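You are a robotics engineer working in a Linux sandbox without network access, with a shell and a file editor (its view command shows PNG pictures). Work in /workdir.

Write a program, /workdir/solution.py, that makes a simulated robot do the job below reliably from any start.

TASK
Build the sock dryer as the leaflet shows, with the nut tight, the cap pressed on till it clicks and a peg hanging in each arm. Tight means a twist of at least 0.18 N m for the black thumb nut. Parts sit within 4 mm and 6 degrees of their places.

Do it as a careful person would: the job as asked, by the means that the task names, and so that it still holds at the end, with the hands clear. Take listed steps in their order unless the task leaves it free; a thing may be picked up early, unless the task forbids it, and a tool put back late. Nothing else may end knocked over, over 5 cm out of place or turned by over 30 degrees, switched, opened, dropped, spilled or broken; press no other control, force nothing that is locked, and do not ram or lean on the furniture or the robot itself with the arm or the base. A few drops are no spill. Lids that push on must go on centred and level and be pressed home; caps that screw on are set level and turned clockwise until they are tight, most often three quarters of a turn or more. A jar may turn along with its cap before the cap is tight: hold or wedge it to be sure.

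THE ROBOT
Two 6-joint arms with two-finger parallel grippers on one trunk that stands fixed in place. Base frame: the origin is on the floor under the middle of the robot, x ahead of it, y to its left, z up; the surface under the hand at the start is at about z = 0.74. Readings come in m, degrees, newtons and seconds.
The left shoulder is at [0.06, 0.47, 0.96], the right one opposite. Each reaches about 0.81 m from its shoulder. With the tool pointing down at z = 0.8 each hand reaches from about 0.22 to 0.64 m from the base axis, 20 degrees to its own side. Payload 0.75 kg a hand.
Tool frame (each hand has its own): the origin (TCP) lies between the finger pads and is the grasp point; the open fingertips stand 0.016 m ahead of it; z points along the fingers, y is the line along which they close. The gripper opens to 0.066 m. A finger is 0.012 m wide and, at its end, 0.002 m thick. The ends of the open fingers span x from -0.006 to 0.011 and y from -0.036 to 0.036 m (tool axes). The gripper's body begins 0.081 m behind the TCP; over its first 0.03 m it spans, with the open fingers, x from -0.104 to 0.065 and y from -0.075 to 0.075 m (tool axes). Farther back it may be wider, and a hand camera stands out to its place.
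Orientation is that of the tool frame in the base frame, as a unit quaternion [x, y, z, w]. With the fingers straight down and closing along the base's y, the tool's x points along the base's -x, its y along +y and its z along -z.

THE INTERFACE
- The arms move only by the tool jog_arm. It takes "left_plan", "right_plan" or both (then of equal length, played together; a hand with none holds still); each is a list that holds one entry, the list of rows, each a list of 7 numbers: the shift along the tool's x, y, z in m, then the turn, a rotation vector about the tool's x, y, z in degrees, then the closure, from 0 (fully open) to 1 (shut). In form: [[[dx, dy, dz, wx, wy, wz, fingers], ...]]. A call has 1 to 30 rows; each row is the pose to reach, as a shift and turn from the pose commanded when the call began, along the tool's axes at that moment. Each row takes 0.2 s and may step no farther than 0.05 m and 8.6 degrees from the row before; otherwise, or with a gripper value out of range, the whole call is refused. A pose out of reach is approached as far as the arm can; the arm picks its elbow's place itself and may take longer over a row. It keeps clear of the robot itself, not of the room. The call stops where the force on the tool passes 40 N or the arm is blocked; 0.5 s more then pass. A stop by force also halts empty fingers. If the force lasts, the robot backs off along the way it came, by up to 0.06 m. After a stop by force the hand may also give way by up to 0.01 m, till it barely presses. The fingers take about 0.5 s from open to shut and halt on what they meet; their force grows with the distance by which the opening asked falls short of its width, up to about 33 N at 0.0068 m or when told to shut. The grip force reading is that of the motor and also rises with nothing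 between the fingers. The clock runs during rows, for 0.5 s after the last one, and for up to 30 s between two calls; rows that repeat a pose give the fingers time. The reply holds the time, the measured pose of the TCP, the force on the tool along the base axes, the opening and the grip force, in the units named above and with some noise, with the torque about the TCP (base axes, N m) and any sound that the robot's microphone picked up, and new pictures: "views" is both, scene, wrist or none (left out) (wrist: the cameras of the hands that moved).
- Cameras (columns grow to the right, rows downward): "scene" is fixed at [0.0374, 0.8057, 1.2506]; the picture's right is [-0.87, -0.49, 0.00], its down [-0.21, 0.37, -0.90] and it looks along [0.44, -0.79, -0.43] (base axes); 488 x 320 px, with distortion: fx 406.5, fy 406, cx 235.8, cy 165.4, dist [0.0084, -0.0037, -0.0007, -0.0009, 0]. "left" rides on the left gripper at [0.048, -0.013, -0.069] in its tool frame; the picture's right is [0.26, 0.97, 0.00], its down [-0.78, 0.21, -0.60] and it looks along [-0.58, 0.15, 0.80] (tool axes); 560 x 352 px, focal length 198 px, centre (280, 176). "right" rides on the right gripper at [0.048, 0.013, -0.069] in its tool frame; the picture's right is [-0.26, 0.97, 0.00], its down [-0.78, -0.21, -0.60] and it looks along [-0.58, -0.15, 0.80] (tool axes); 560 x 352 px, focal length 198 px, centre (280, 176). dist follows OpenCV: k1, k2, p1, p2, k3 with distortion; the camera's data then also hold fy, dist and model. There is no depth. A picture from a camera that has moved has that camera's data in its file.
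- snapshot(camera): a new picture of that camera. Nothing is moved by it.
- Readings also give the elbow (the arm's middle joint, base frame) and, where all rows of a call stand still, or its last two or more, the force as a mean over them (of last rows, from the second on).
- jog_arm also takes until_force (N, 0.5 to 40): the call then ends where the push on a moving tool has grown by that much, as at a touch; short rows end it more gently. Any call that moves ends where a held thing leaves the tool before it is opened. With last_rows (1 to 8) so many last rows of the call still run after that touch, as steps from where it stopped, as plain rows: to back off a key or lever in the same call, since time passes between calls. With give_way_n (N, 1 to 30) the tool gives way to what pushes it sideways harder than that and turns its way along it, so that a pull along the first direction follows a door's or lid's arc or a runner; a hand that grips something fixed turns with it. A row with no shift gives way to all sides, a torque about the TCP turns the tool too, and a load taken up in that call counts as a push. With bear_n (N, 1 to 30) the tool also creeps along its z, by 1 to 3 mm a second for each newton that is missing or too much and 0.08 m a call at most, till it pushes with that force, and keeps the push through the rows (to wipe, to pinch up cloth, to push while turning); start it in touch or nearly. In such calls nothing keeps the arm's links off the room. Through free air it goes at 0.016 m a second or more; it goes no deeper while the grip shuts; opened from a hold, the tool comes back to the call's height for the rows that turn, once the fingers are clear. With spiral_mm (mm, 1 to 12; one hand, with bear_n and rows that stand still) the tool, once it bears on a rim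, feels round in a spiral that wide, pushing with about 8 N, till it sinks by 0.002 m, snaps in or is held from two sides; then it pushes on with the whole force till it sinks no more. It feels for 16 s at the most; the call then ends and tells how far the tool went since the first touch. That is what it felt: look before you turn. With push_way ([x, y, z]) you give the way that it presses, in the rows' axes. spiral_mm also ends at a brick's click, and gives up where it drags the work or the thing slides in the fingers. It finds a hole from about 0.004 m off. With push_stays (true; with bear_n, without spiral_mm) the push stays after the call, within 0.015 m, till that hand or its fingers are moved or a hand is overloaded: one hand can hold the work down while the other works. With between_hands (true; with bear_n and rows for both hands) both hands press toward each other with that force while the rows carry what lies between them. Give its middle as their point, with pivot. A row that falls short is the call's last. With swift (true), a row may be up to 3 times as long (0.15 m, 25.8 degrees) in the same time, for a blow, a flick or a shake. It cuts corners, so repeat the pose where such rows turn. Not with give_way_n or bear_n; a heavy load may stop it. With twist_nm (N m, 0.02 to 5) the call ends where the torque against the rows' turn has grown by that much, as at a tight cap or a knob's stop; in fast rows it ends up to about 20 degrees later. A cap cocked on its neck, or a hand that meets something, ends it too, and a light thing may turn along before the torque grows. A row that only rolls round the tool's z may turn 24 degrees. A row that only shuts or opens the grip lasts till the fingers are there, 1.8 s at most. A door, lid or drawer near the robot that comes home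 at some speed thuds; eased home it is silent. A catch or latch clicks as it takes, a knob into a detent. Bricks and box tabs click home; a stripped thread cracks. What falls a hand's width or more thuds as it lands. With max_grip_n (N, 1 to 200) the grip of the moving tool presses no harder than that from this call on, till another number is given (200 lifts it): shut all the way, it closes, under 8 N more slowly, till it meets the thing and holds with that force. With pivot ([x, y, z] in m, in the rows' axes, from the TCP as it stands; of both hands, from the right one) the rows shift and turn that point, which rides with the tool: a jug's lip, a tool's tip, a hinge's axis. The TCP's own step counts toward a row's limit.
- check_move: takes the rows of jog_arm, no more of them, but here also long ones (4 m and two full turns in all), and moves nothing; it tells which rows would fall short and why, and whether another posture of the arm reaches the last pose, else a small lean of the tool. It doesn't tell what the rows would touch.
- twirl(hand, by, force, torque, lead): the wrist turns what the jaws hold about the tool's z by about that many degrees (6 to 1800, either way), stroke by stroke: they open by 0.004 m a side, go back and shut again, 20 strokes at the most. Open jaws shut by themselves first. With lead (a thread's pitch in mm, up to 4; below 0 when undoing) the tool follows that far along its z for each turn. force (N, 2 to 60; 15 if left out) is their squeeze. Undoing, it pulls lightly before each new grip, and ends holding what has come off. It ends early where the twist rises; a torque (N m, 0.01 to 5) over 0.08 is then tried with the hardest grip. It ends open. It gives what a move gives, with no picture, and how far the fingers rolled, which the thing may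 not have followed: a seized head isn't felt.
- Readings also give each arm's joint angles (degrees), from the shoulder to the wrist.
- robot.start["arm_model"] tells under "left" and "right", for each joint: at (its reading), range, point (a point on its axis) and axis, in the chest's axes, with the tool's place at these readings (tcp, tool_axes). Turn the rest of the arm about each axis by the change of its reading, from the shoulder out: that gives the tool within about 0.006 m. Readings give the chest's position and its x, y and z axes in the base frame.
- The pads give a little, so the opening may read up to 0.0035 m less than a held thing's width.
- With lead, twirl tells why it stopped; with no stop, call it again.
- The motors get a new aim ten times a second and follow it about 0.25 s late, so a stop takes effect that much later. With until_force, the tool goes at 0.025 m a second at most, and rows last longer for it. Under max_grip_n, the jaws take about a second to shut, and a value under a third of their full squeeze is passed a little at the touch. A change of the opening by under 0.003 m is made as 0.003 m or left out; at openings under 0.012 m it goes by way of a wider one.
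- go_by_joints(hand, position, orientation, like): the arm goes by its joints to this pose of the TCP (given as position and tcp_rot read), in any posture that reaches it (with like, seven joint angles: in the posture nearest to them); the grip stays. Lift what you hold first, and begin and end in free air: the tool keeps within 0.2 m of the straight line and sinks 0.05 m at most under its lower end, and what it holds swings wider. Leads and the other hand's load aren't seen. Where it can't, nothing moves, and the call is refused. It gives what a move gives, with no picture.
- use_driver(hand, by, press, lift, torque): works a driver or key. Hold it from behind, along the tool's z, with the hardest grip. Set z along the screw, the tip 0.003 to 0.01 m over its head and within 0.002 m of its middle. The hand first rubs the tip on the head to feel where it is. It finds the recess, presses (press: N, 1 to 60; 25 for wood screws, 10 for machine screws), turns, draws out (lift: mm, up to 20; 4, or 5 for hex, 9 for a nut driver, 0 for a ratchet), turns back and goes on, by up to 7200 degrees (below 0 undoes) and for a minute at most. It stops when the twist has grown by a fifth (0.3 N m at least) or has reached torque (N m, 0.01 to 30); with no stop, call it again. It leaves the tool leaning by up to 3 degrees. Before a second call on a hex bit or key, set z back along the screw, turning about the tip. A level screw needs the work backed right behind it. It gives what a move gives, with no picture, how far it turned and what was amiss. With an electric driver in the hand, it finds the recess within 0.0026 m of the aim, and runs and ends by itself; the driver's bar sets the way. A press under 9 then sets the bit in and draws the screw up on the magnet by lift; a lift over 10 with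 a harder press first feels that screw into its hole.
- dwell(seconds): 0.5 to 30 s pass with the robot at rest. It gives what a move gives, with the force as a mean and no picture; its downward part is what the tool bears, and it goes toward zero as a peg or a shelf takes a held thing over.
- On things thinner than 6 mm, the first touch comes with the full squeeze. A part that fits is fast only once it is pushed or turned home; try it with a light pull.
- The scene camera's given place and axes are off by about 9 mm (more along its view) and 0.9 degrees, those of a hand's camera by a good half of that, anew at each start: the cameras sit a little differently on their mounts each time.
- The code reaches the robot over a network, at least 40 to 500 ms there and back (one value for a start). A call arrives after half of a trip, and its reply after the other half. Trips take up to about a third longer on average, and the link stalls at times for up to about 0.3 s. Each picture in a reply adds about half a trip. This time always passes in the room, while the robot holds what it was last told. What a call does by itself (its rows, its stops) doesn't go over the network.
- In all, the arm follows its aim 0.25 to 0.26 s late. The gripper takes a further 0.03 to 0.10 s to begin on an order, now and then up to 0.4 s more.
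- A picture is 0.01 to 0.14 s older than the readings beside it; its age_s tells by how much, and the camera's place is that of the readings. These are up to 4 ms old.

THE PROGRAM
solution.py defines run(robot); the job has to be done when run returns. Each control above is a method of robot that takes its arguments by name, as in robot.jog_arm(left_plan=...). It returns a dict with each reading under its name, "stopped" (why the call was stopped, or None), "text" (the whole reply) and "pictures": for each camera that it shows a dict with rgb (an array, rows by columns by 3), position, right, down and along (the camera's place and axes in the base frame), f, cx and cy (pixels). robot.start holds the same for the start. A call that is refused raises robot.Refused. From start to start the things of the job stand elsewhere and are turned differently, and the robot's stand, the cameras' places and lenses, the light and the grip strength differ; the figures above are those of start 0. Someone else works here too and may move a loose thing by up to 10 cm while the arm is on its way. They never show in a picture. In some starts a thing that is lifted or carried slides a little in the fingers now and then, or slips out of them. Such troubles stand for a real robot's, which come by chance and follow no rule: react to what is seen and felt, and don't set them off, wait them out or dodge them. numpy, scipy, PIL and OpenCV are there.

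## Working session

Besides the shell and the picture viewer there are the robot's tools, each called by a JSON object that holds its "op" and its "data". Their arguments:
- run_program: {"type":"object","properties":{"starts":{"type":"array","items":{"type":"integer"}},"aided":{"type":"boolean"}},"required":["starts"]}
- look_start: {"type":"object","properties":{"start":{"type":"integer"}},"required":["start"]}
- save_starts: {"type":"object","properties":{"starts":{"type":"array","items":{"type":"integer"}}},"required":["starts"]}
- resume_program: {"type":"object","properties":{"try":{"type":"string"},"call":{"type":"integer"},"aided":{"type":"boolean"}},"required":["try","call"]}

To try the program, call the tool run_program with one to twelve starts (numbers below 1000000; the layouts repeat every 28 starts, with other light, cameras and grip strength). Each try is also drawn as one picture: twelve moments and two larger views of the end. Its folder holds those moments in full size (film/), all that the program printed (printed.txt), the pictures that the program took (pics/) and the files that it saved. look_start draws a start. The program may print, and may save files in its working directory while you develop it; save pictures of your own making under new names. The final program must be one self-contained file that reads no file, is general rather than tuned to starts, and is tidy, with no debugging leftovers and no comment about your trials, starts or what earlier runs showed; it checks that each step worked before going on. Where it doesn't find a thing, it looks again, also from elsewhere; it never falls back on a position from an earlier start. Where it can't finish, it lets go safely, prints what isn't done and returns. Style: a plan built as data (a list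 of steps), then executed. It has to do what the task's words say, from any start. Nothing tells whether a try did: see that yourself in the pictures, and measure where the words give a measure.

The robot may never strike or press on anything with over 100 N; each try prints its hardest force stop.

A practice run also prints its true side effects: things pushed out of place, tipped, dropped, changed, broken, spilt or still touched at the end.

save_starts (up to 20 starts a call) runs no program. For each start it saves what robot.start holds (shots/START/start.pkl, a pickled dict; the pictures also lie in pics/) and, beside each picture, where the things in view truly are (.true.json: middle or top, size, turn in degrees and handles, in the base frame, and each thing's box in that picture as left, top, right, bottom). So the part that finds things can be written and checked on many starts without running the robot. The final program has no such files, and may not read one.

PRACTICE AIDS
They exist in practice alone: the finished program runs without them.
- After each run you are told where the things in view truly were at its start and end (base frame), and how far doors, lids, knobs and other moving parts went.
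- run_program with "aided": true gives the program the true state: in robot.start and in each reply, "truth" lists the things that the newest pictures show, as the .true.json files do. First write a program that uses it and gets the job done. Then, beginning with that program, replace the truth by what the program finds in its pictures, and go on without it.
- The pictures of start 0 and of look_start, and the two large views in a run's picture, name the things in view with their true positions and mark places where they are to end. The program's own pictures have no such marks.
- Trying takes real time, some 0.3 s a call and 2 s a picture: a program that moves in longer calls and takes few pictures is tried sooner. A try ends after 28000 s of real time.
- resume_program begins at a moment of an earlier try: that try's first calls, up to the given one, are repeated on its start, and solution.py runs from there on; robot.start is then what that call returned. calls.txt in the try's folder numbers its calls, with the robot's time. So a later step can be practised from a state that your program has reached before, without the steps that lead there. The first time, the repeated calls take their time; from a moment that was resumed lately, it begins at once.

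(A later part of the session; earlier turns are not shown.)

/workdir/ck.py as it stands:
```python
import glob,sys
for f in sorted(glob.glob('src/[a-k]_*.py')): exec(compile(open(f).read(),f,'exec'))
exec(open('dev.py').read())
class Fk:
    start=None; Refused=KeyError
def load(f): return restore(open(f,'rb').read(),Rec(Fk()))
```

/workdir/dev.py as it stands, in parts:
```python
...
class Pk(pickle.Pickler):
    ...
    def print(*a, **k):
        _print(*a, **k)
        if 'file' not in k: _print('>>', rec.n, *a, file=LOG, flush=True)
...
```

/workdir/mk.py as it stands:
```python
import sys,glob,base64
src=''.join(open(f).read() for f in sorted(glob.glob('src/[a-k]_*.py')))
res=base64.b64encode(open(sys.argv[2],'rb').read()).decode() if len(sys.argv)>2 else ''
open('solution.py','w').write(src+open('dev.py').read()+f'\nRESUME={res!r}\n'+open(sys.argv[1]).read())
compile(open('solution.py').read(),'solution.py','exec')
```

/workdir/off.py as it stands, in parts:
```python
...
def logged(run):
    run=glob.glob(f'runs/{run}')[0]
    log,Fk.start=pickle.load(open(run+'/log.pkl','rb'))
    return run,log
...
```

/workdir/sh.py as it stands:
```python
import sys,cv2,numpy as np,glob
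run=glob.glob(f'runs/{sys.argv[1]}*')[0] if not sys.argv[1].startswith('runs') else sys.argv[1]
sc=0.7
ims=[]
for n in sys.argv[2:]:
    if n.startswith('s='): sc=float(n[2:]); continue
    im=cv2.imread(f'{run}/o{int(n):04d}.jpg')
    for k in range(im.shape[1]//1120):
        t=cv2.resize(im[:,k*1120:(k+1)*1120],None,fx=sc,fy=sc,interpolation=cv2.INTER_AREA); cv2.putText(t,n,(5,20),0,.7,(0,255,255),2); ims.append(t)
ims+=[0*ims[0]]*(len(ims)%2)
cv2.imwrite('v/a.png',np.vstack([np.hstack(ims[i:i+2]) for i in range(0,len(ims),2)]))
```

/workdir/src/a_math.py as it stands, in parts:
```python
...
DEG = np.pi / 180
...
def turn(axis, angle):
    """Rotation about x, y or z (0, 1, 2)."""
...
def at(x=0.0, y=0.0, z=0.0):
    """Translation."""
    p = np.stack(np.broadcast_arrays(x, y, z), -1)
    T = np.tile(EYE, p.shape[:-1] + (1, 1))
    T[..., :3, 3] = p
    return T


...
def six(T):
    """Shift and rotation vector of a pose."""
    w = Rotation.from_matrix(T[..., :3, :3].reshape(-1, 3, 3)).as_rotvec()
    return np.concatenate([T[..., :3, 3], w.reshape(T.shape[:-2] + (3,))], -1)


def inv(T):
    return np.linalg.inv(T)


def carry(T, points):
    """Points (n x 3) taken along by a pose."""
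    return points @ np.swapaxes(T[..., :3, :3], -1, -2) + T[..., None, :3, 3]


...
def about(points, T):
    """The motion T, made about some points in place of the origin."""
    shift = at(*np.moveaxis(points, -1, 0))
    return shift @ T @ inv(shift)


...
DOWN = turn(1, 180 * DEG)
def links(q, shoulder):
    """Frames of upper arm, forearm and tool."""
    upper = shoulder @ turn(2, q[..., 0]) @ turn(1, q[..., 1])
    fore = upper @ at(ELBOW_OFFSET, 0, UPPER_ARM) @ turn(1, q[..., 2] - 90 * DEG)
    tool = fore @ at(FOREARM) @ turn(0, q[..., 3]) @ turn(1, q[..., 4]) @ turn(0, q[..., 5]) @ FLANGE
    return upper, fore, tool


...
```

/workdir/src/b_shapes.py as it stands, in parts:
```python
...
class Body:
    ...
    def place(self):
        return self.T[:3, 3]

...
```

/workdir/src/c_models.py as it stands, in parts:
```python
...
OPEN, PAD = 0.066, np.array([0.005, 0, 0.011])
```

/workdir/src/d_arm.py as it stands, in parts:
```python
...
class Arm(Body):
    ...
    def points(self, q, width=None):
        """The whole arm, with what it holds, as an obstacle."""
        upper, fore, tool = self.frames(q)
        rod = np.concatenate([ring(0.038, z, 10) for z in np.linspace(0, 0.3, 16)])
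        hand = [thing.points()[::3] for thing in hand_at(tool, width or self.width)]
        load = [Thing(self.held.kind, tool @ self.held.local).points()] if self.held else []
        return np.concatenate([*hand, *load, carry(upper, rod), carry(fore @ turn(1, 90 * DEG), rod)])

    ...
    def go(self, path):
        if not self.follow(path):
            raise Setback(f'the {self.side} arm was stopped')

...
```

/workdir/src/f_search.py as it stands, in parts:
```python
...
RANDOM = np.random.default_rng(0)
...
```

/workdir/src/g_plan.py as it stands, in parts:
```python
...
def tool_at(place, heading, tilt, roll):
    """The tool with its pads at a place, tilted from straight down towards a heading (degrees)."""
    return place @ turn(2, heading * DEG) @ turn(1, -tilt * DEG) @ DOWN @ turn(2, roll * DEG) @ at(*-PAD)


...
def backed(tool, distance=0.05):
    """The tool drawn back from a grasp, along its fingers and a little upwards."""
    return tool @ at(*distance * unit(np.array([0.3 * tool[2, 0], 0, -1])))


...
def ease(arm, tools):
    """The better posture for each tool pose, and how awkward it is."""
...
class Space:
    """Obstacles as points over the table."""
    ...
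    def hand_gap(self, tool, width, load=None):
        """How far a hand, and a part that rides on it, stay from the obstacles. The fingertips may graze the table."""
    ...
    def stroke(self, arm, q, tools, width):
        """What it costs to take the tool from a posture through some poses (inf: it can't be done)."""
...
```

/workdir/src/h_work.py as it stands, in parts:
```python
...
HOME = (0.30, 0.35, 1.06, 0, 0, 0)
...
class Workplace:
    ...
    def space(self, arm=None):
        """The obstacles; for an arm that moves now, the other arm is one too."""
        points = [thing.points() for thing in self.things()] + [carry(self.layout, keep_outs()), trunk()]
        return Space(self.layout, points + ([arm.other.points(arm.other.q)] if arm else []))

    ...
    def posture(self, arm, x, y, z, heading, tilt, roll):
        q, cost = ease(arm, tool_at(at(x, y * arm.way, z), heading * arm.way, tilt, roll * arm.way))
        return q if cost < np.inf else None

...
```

View /workdir/v/a.png

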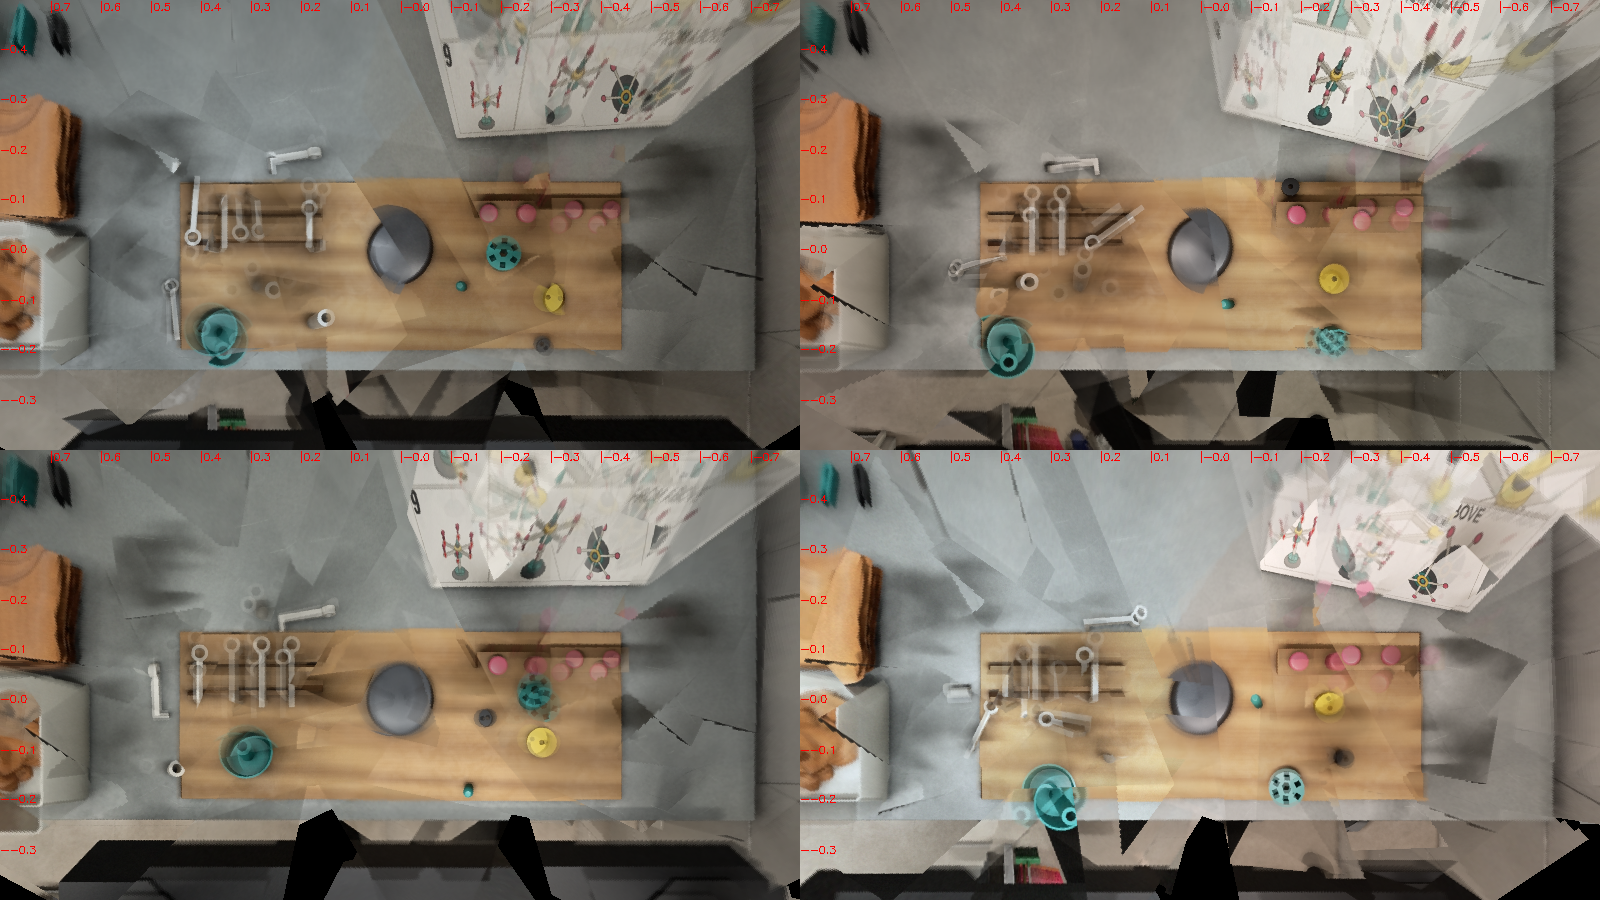

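```bash
cd /workdir; export OMP_NUM_THREADS=1 OPENBLAS_NUM_THREADS=1; cp -r src old/src3; cat > t43.py <<'E'
from off import *
b=load('runs/028_start13/ck_11.pkl'); nut=[t for t in b.loose if t.kind=='nut'][0]; arm=b.arms[1]
print(nut.place, carry(inv(b.layout),nut.place[None]), np.round(arm.errors[:12]/np.r_[.001,.001,.001,[DEG]*9],1))
sp=b.space(); n=40000
h,t,r,z,x=RANDOM.uniform([0,0,0,0,-.004],[360,80,2,.008,.004],(n,5)).T; r=np.floor(r)*180
side=RANDOM.uniform(-20,20,n)
T=tool_at(at(*nut.place)@at(z=z),h,t,r)@at(x)@about(PAD,turn(0,side*DEG))
q,c=ease(arm,T); ok=np.nonzero(c<np.inf)[0]; print(len(ok))
res=[]
for i in ok:
    g=sp.hand_gap(T[i],.04)
    if g>-0.004: res.append((g,h[i],t[i],r[i],z[i]*1000,side[i],c[i],*q[i]/DEG,sp.stroke(arm,q[i],[backed(T[i])],.04),sp.stroke(arm,q[i],[at(z=.06)@T[i]],.04)))
res=np.array(sorted(res,reverse=True)); res[:,0]*=1000; print(len(res)); print(np.round(res[:15],1))
E
python3 t43.py
```

```text
[ 0.662 -0.156  0.757] [[ 0.122 -0.176  0.757]] [ 1.3  0.   2.  -0.  -0.2  0.1  0.   0.4 -0.  -0.3 -0.8  0.8]
3710
2
[[  -2.5   15.7   29.9  180.     5.7  -13.2    1.6   34.2   68.1   36.8  -27.3   54.3 -146.2    inf    inf]
 [  -2.5    3.8   18.8  180.     5.4   15.7    1.6   25.1   67.5   35.4   10.1   55.  -166.1    inf    inf]]
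```

```bash
cd /workdir; export OMP_NUM_THREADS=1 OPENBLAS_NUM_THREADS=1; cat > t43.py <<'E'
from off import *
b=load('runs/028_start13/ck_11.pkl'); nut=[t for t in b.loose if t.kind=='nut'][0]; arm=b.arms[1]
lo,hi=np.array([-90,0,0,-.005,-35]),np.array([120,80,.010,.005,35])
def mk(v,r): return tool_at(at(*nut.place)@at(z=v[:,2]),v[:,0],v[:,1],r)@at(v[:,3])@about(PAD,turn(0,v[:,4]*DEG))
for name,things in (('all',[t for t in b.things() if t is not nut]),('nopegs',[t for t in b.things() if t.kind not in('peg','nut')])):
  sp=Space(b.layout,[t.points() for t in things])
  for r in (0,180):
    v=RANDOM.uniform(lo,hi,(20000,5))
    for it in range(8):
        T=mk(v,r); q,c=ease(arm,T); ok=np.nonzero(c<np.inf)[0][:600]
        g=np.array([sp.hand_gap(T[i],.038) for i in ok]); o=np.argsort(-g)[:40]; best=v[ok[o]]
        v=np.clip(np.r_[best,best[RANDOM.integers(0,len(best),2000)]+RANDOM.normal(size=(2000,5))*(hi-lo)*.06*.75**it],lo,hi)
    print(name,r,round(g[o[0]]*1000,1),best[0]*[1,1,1000,1000,1],np.round(q[ok[o[0]]]/DEG))
E
python3 t43.py; python3 - <<'E'
import json,glob
f=sorted(glob.glob('/workdir/shots/13/**/*.true.json',recursive=True))
for x in f:
    d=json.load(open(x)); d=d if isinstance(d,list) else d.get('things',d)
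    print(x,[(t['name'],t.get('centre')) for t in d if 'nut' in t['name'] or 'cap' in t['name'] or 'rack' in t['name']or 'board' in t['name']], sorted({t['name'] for t in d}))
E
```

```text
all 0 -3.1 [-57.1    47.485   4.654   2.419 -35.   ] [ 39.  66.  54. -71.  45. 128.]
all 180 1.1 [ 5.079 20.148  7.864  4.917 12.456] [  26.   68.   33.    6.   57. -164.]
nopegs 0 -3.3 [-67.048   0.      8.566  -4.832 -24.408] [27. 66. 37. -2. 53. 95.]
nopegs 180 4.1 [ 5.251 18.14   9.533  4.905 19.459] [  24.   69.   32. -164.  -56.    8.]
/workdir/shots/13/pics/000_left.true.json [] ['clamp disc', 'dryer arm', 'dryer hub', 'hanging peg', 'mast sleeve', 'peg dish']
/workdir/shots/13/pics/000_right.true.json [] ['clamp disc', 'dryer arm', 'dryer hub', 'hanging peg', 'mast sleeve', 'peg dish']
/workdir/shots/13/pics/000_scene.true.json [] ['clamp disc', 'dryer arm', 'dryer hub', 'hanging peg', 'mast sleeve', 'peg dish']
```

```bash
cd /workdir; export OMP_NUM_THREADS=1 OPENBLAS_NUM_THREADS=1; cat > t44.py <<'E'
from off import *
for run in ('028_start7','028_start27','028_start11','028_start0','028_start13','028_start19'):
    d,log=logged(run)
    for n,name,kw,r in log:
        k=[k for k in r if 'out of reach' in k]
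        if k and 'body' in r[k[0]]:
            s='right' if 'right' in k[0] else 'left'; q=np.delete(r[s+'_joint angles'],2)*DEG*np.array([1,1,1,1,1,1] if s=='right' else [-1,1,1,-1,1,-1])
            u,f,t=links(q,at(.06,-.47 if s=='right' else .47,.96))
            print(run,n,s,np.round(q/DEG),'tcp',t[:3,3],'wrist',carry(f,np.array([[.3,0,0]]))[0],'x',t[:3,0], r[k[0]][-40:])
    del log
E
python3 t44.py | awk 'NR<4||NR%6==0'; ls runs/028_start7/film
```

```text
028_start7 1413 right [58. 34. 97.  5. 86. -7.] tcp [ 0.216 -0.189  0.818] wrist [ 0.295 -0.095  0.976] x [-0.329 -0.732  0.597]  body; short by 0.005 m and 5.0 degrees)
028_start27 1853 right [ 91.  18. 169.  76. -75.  24.] tcp [ 0.245 -0.318  0.872] wrist [ 0.058 -0.359  0.929] x [-0.33   0.217 -0.919]  body; short by 0.007 m and 2.0 degrees)
028_start27 1855 right [ 91.  18. 169.  76. -75.  24.] tcp [ 0.245 -0.316  0.871] wrist [ 0.058 -0.358  0.929] x [-0.332  0.217 -0.918]  body; short by 0.026 m and 5.0 degrees)
028_start27 1861 right [ 92.  19. 169.  77. -75.  24.] tcp [ 0.243 -0.315  0.869] wrist [ 0.057 -0.357  0.927] x [-0.332  0.211 -0.919]  body; short by 0.025 m and 5.0 degrees)
00_0s.png
01_59s.png
02_115s.png
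03_272s.png
04_426s.png
05_651s.png
06_900s.png
07_1121s.png
08_1396s.png
09_1915s.png
10_2359s.png
11_2920s.png
```

View /workdir/runs/028_start7/film.png

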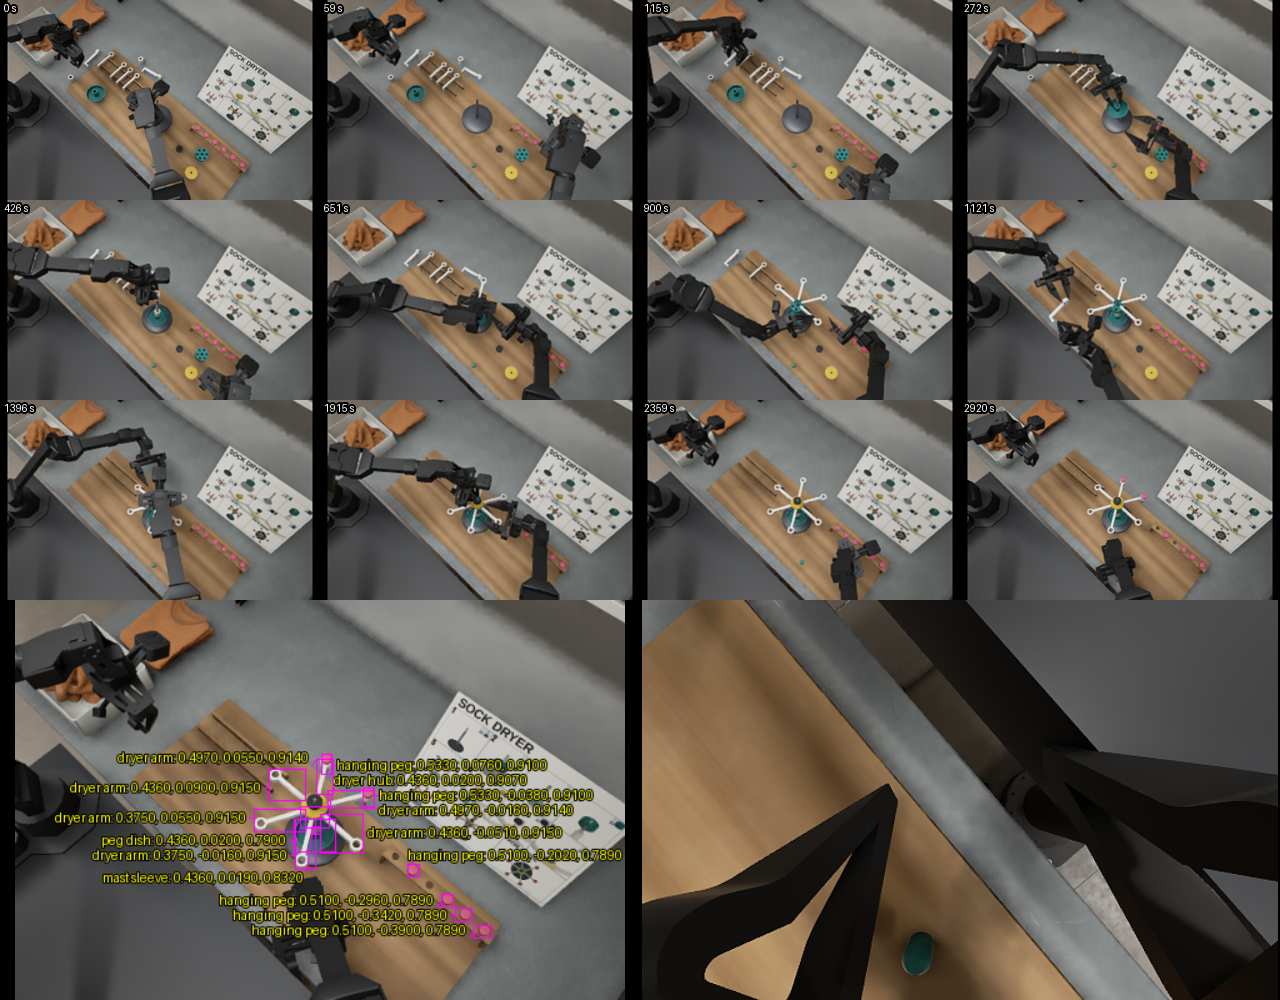

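```bash
cd /workdir; cat > s9.py <<'E'
import re
def script(b):
    arm=b.arms[1]; arm.go([b.posture(arm,*HOME)]); start=links(arm.command,arm.shoulder)[2]
    for tilt in (0,45):
      for y in (-.05,-.2,-.35,-.5):
        out=[]
        for z in (.76,.79,.82,.85,.88,.92,1.0):
            xs=np.arange(.30,.015,-.01)
            T=np.array([at(x,y,z)@turn(1,tilt*DEG)@DOWN for x in xs])
            rows=np.c_[six(inv(start)@T)/[1,1,1,DEG,DEG,DEG],np.zeros(len(T))]
            try: r=b.robot.check_move(right_plan=[rows.tolist()])
            except Exception as e: print(e); return
            t=r['text']
            if y==-.2 and z==.79 and not tilt: print(t[:700])
            m=re.findall(r'rows? (\d+)[^:;]*: ([^;)]*)',t); body=[k for k in m if 'body' in k[1]]
            out.append(f'{z}:'+(f'{xs[int(body[0][0])-1]:.2f}' if body else f'({xs[int(m[0][0])-1]:.2f})' if m else '-'))
        print(tilt,y,*out)
E
python3 mk.py s9.py
```

```text
(no output)
```

{"op": "run_program", "data": {"starts": [7]}}

```text
start 7: the program ran to its end; ended at 21 s after 58 calls; force stops 0; side effects: none; picture: runs/029_start7/film.png
truly, at the start (base frame, m): peg dish middle [0.324, 0.323, 0.77], turned 152.0 degrees; mast sleeve middle [0.297, 0.474, 0.761], turned 63.0 degrees; mast sleeve middle [0.61, 0.297, 0.761], turned 2.0 degrees; dryer hub middle [0.443, -0.241, 0.761], turned -107.0 degrees; dryer arm middle [0.484, 0.425, 0.768], turned 0.0 degrees; hanging peg middle [0.511, -0.155, 0.789], turned -90.0 degrees; dryer arm middle [0.456, 0.497, 0.749], turned 1.0 degrees; hanging peg middle [0.511, -0.202, 0.789], turned -90.0 degrees; dryer arm middle [0.484, 0.333, 0.768], turned 0.0 degrees; hanging peg middle [0.511, -0.249, 0.789],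 turned -90.0 degrees; dryer arm middle [0.484, 0.287, 0.768], turned 0.0 degrees; hanging peg middle [0.511, -0.296, 0.789], turned -90.0 degrees; dryer arm middle [0.484, 0.241, 0.768], turned 0.0 degrees; hanging peg middle [0.511, -0.343, 0.789], turned -90.0 degrees; dryer arm middle [0.594, 0.206, 0.749], turned -82.0 degrees; hanging peg middle [0.511, -0.39, 0.789], turned -90.0 degrees
truly, at the end (base frame, m): peg dish middle [0.324, 0.323, 0.77], turned 152.0 degrees; mast sleeve middle [0.297, 0.474, 0.761], turned 63.0 degrees; mast sleeve middle [0.61, 0.297, 0.761], turned 2.0 degrees; dryer hub middle [0.443, -0.241, 0.761], turned -107.0 degrees; dryer arm middle [0.484, 0.425, 0.768], turned 0.0 degrees; hanging peg middle [0.511, -0.155, 0.789], turned -90.0 degrees; dryer arm middle [0.456, 0.497, 0.749], turned 1.0 degrees; hanging peg middle [0.511, -0.202, 0.789], turned -90.0 degrees; dryer arm middle [0.484, 0.333, 0.768], turned 0.0 degrees; hanging peg middle [0.511, -0.249, 0.789], turned -90.0 degrees; dryer arm middle [0.484, 0.287, 0.768], turned 0.0 degrees; hanging peg middle [0.511, -0.296, 0.789], turned -90.0 degrees; dryer arm middle [0.484, 0.241, 0.768], turned 0.0 degrees; hanging peg middle [0.511, -0.343, 0.789], turned -90.0 degrees; dryer arm middle [0.594, 0.206, 0.749], turned -82.0 degrees; hanging peg middle [0.511, -0.39, 0.789], turned -90.0 degrees
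0 -0.05 0.76:0.23 0.79:0.20 0.82:0.19 0.85:0.18 0.88:- 0.92:- 1.0:-
right hand would fall short: row 11, 12, 13, 14, 15, 16, 17, 18, 19, 20, 21, 22, 23, 24, 25, 26, 27, 28, 29 (row 11: the arm would meet the robot's body; short by 0.005 m and 0.0 degrees; no clear posture reaches the last pose from here)
0 -0.2 0.76:0.23 0.79:0.20 0.82:0.19 0.85:0.18 0.88:- 0.92:- 1.0:-
0 -0.35 0.76:0.23 0.79:0.20 0.82:0.19 0.85:0.18 0.88:0.15 0.92:0.09 1.0:-
0 -0.5 0.76:0.23 0.79:0.23 0.82:0.21 0.85:0.18 0.88:0.17 0.92:0.15 1.0:0.08
45 -0.05 0.76:0.18 0.79:0.19 0.82:0.19 0.85:0.05 0.88:- 0.92:- 1.0:-
45 -0.2 0.76:0.18 0.79:0.19 0.82:0.19 0.85:0.03 0.88:- 0.92:- 1.0:-
45 -0.35 0.76:0.18 0.79:0.19 0.82:0.19 0.85:0.15 0.88:0.14 0.92:0.08 1.0:-
45 -0.5 0.76:0.18 0.79:0.19 0.82:0.19 0.85:0.18 0.88:0.18 0.92:0.15 1.0:0.10
```

```bash
cd /workdir/runs; grep -H "left the tool\|slipped\|has shifted\|thud" */trace.txt | cut -c1-150 | sed 's/; the commanded.*//' | head -50; grep -c . 028_start11/trace.txt; sed -n '/CK 02/,/CK 03/p' 028_start11/trace.txt | grep -v "sight [0-9]*  stand" | cut -c1-150 | head -50
```

```text
024_start0/trace.txt:   STOP 471 jog_arm stopped in row 24 (right hand): the held thing left the tool
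024_start0/trace.txt:   STOP 480 jog_arm stopped in row 8 (right hand): the held thing left the tool
025_start0/trace.txt:   STOP 599 jog_arm stopped in row 4 (right hand): the held thing left the tool
026_start0/trace.txt:   STOP 1353 jog_arm stopped in row 7 (right hand): the held thing left the tool
026_start0/trace.txt:>> 1353 cap: the cap slipped out of the right hand
027_start13/trace.txt:>> 233 x: the cap slipped out of the left hand
027_start13/trace.txt:   NOTE 236 heard pop, thud
027_start17/trace.txt:   STOP 127 jog_arm stopped in row 4 (right hand): the held thing left the tool
027_start17/trace.txt:>> 127 cap: the cap slipped out of the right hand
027_start22/trace.txt:   STOP 124 jog_arm stopped in row 7 (right hand): the held thing left the tool
027_start22/trace.txt:>> 124 cap: the cap slipped out of the right hand
027_start26/trace.txt:>> 142 cap: the cap slipped out of the left hand
028_start0/trace.txt:   STOP 744 jog_arm stopped in row 9 (left hand): the held thing left the tool
028_start0/trace.txt:>> 744 arm 6: the arm slipped out of the left hand
028_start11/trace.txt:>> 429 arm 1: the arm has shifted in the hand
028_start11/trace.txt:   STOP 1373 jog_arm stopped in row 9 (right hand): the held thing left the tool
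028_start11/trace.txt:   NOTE 1373 heard thud
028_start11/trace.txt:>> 1373 peg 2: the peg slipped out of the right hand
028_start13/trace.txt:>> 309 hub: the hub has shifted in the hand
028_start13/trace.txt:>> 444 arm 2: the arm has shifted in the hand
028_start13/trace.txt:>> 532 arm 3: the arm has shifted in the hand
028_start19/trace.txt:>> 310 hub: the hub has shifted in the hand
028_start20/trace.txt:   STOP 556 jog_arm stopped in row 9 (left hand): the held thing left the tool
028_start20/trace.txt:>> 556 arm 5: the arm slipped out of the left hand
028_start20/trace.txt:>> 1159 cap: the cap has shifted in the hand
028_start20/trace.txt:>> 1308 cap: the cap has shifted in the hand
028_start27/trace.txt:>> 500 arm 4: the arm has shifted in the hand
028_start27/trace.txt:>> 554 arm 5: the arm has shifted in the hand
028_start27/trace.txt:>> 587 arm 5: the arm has shifted in the hand
028_start27/trace.txt:>> 594 arm 5: the arm has shifted in the hand
028_start4/trace.txt:   STOP 275 jog_arm stopped in row 4 (right hand): the held thing left the tool
028_start4/trace.txt:>> 275 hub: the hub slipped out of the right hand
028_start4/trace.txt:   NOTE 463 heard thud
028_start7/trace.txt:>> 551 arm 6: the arm has shifted in the hand
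028_start7/trace.txt:>> 1269 peg 1: the peg has shifted in the hand
1727
CK 02 call 191 t 348 22:45:47
   pick 1.0s left {} skew 0 w 0.026 0.042 part [0.483 0.338 0.752] pad [-0.  0.  0.] z [ 0.22  0.04 -0.97] q [-17.  34. 104.   8.  33.  63.]
   sight 197 sleeve 0.82 [-0.  -0.1  0.  -0.7 -0.2  0. ] stand 0.71 [-1.9  1.4 -0.5] l 0.5 0.3s
   take 202 left True 0.026 0.0246 [-0.8  0.3 -0.6 -0.2 -0.   0.1]
   from_hand 0.0s left (0, (array([-59.,  61.,  66., -32., -39.,  25.]), np.float64(0.874)))
   sight 208 sleeve 0.90 [-0.4 -0.3 -0.1  0.5 -0.3 -0.2] stand 0.86 [-1.7 -1.8  0.8] l 0.6 r 0.4 0.4s
   sight 213 sleeve 0.75 [-0.2  2.5  0.1  0.6  0.8  0. ] stand 0.85 [-1.8 -1.8  1.2] l 2.4 r 0.3 0.4s
   sight 220 sleeve 0.69 [-1.3  1.9 -0.5 -0.1  0.  -0. ] stand 0.88 [-1.9 -1.5  1.4] l 2.3 r 0.5 0.4s
   sight 225 sleeve 0.68 [-1.2  1.3 -0.1 -0.1 -0.4 -0.2] stand 0.86 [-2.1 -1.6  2. ] l 1.7 r 0.1 0.4s
   rub 231 0.4 [ -0.1  -0.7 117.4] [ -0.4   0.1 117.3]
   rub 233 1.2 [ -0.4   0.1 117.3] [ -1.5  -0.1 117.4]
   rub 236 2.0 [ -1.5  -0.1 117.4] [ -1.6   0.2 116.8]
   lower 237 False [  0.2  -0.5 121.9] [ -1.6  -0.1 117.1]
   sight 241 sleeve 0.64 [-1.2  1.1  0.   1.4  1.2 -0. ] stand 0.89 [-2.  -1.8  2. ] l 1.5 r 0.3 0.4s
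   sight 248 sleeve 0.66 [ 0.1  0.3  0.7 -0.2 -0.1 -0.1] stand 0.88 [-2.2 -1.8  2.1] l 0.5 r 0.6 0.4s
   rub 256 0.4 [  0.9   0.5 118.2] [ -0.6   0.2 117.8]
   rub 258 1.2 [ -0.6   0.2 117.8] [ -1.7  -0.6 118. ]
   rub 261 2.0 [ -1.7  -0.6 118. ] [ -3.2   0.3 117.9]
   lower 262 False [  0.8   1.  120.9] [ -3.4  -0.2 118.2]
   sight 267 sleeve 0.71 [-0.8  0.4  0.5  0.1 -0.  -0. ] stand 0.79 [-1.5 -1.6  0.7] l 0.8 r 0.9 1.1s
   sight 274 sleeve 0.73 [ 0.4  0.2 -0.2 -0.  -0.3 -0.3] stand 0.79 [-1.5 -1.3  0.4] l 0.7 r 1.1 1.6s
   rub 283 0.4 [ -0.   -0.1 118.1] [ -2.   -0.7 118.3]
   rub 285 1.2 [ -2.   -0.7 118.3] [ -3.8  -1.4 118.1]
   rub 288 2.0 [ -3.8  -1.4 118.1] [ -4.7  -0.7 118.2]
   lower 289 False [ -0.3  -1.2 124.3] [ -5.   -1.1 118.9]
   sight 293 sleeve 0.70 [-1.1 -0.2  0.4  0.4  0.2 -0.2] stand 0.80 [-1.6 -0.6  0.6] l 1.0 r 0.6 0.4s
   sight 299 sleeve 0.73 [ 0.2  0.3 -0.3  0.4 -0.7 -0. ] stand 0.82 [-1.3 -0.5  0.7] l 0.7 r 0.6 0.5s
   rub 306 0.4 [ -0.4   0.1 118.5] [ -1.4  -1.  118.4]
   rub 308 1.2 [ -1.4  -1.  118.4] [ -2.8  -1.7 118.3]
   rub 311 2.0 [ -2.8  -1.7 118.3] [ -3.9   0.1 118.4]
   lower 312 False [ -0.3  -0.2 122.1] [ -3.9  -0.1 118.5]
>> 313 upper sleeve: the sleeve does not go in
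   from_hand 0.1s left (0, (array([-56.,  63.,  63., -15., -38.,  11.]), np.float64(0.874)))
   sight 320 sleeve 0.91 [ 0.5  0.6 -0.2 -0.3 -0.7  0.5] stand 0.78 [-1.  -0.5  0.8] l 1.0 r 0.4 0.5s
   sight 327 sleeve 0.93 [0.1 0.1 0.1 0.6 0.2 1. ] stand 0.79 [-1.  -0.9  0.5] l 0.5 r 0.4 0.2s
   lower 357 True [  0.1   0.8 120. ] [1.6 0.2 0.8]
   sight 360 sleeve 0.87 [-1.7  0.9 -0.7 -0.1 -0.1 -0.2] stand 0.79 [-0.4 -0.5 -0.5] l 1.2 r 0.7 0.2s
   sight 366 sleeve 0.85 [-0.6  0.2  0.1  0.6 -0.2  0.6] stand 0.82 [-0.2 -0.4 -0.2] l 1.2 r 0.2 0.2s
   accept True [-0.6  0.3  0.2] 0.6 0.85
CK 03 call 366 t 687 22:51:40
```

```bash
cd /workdir; python3 sh.py 028_start11 208 213 225 s=0.7
```

```text
(no output)
```

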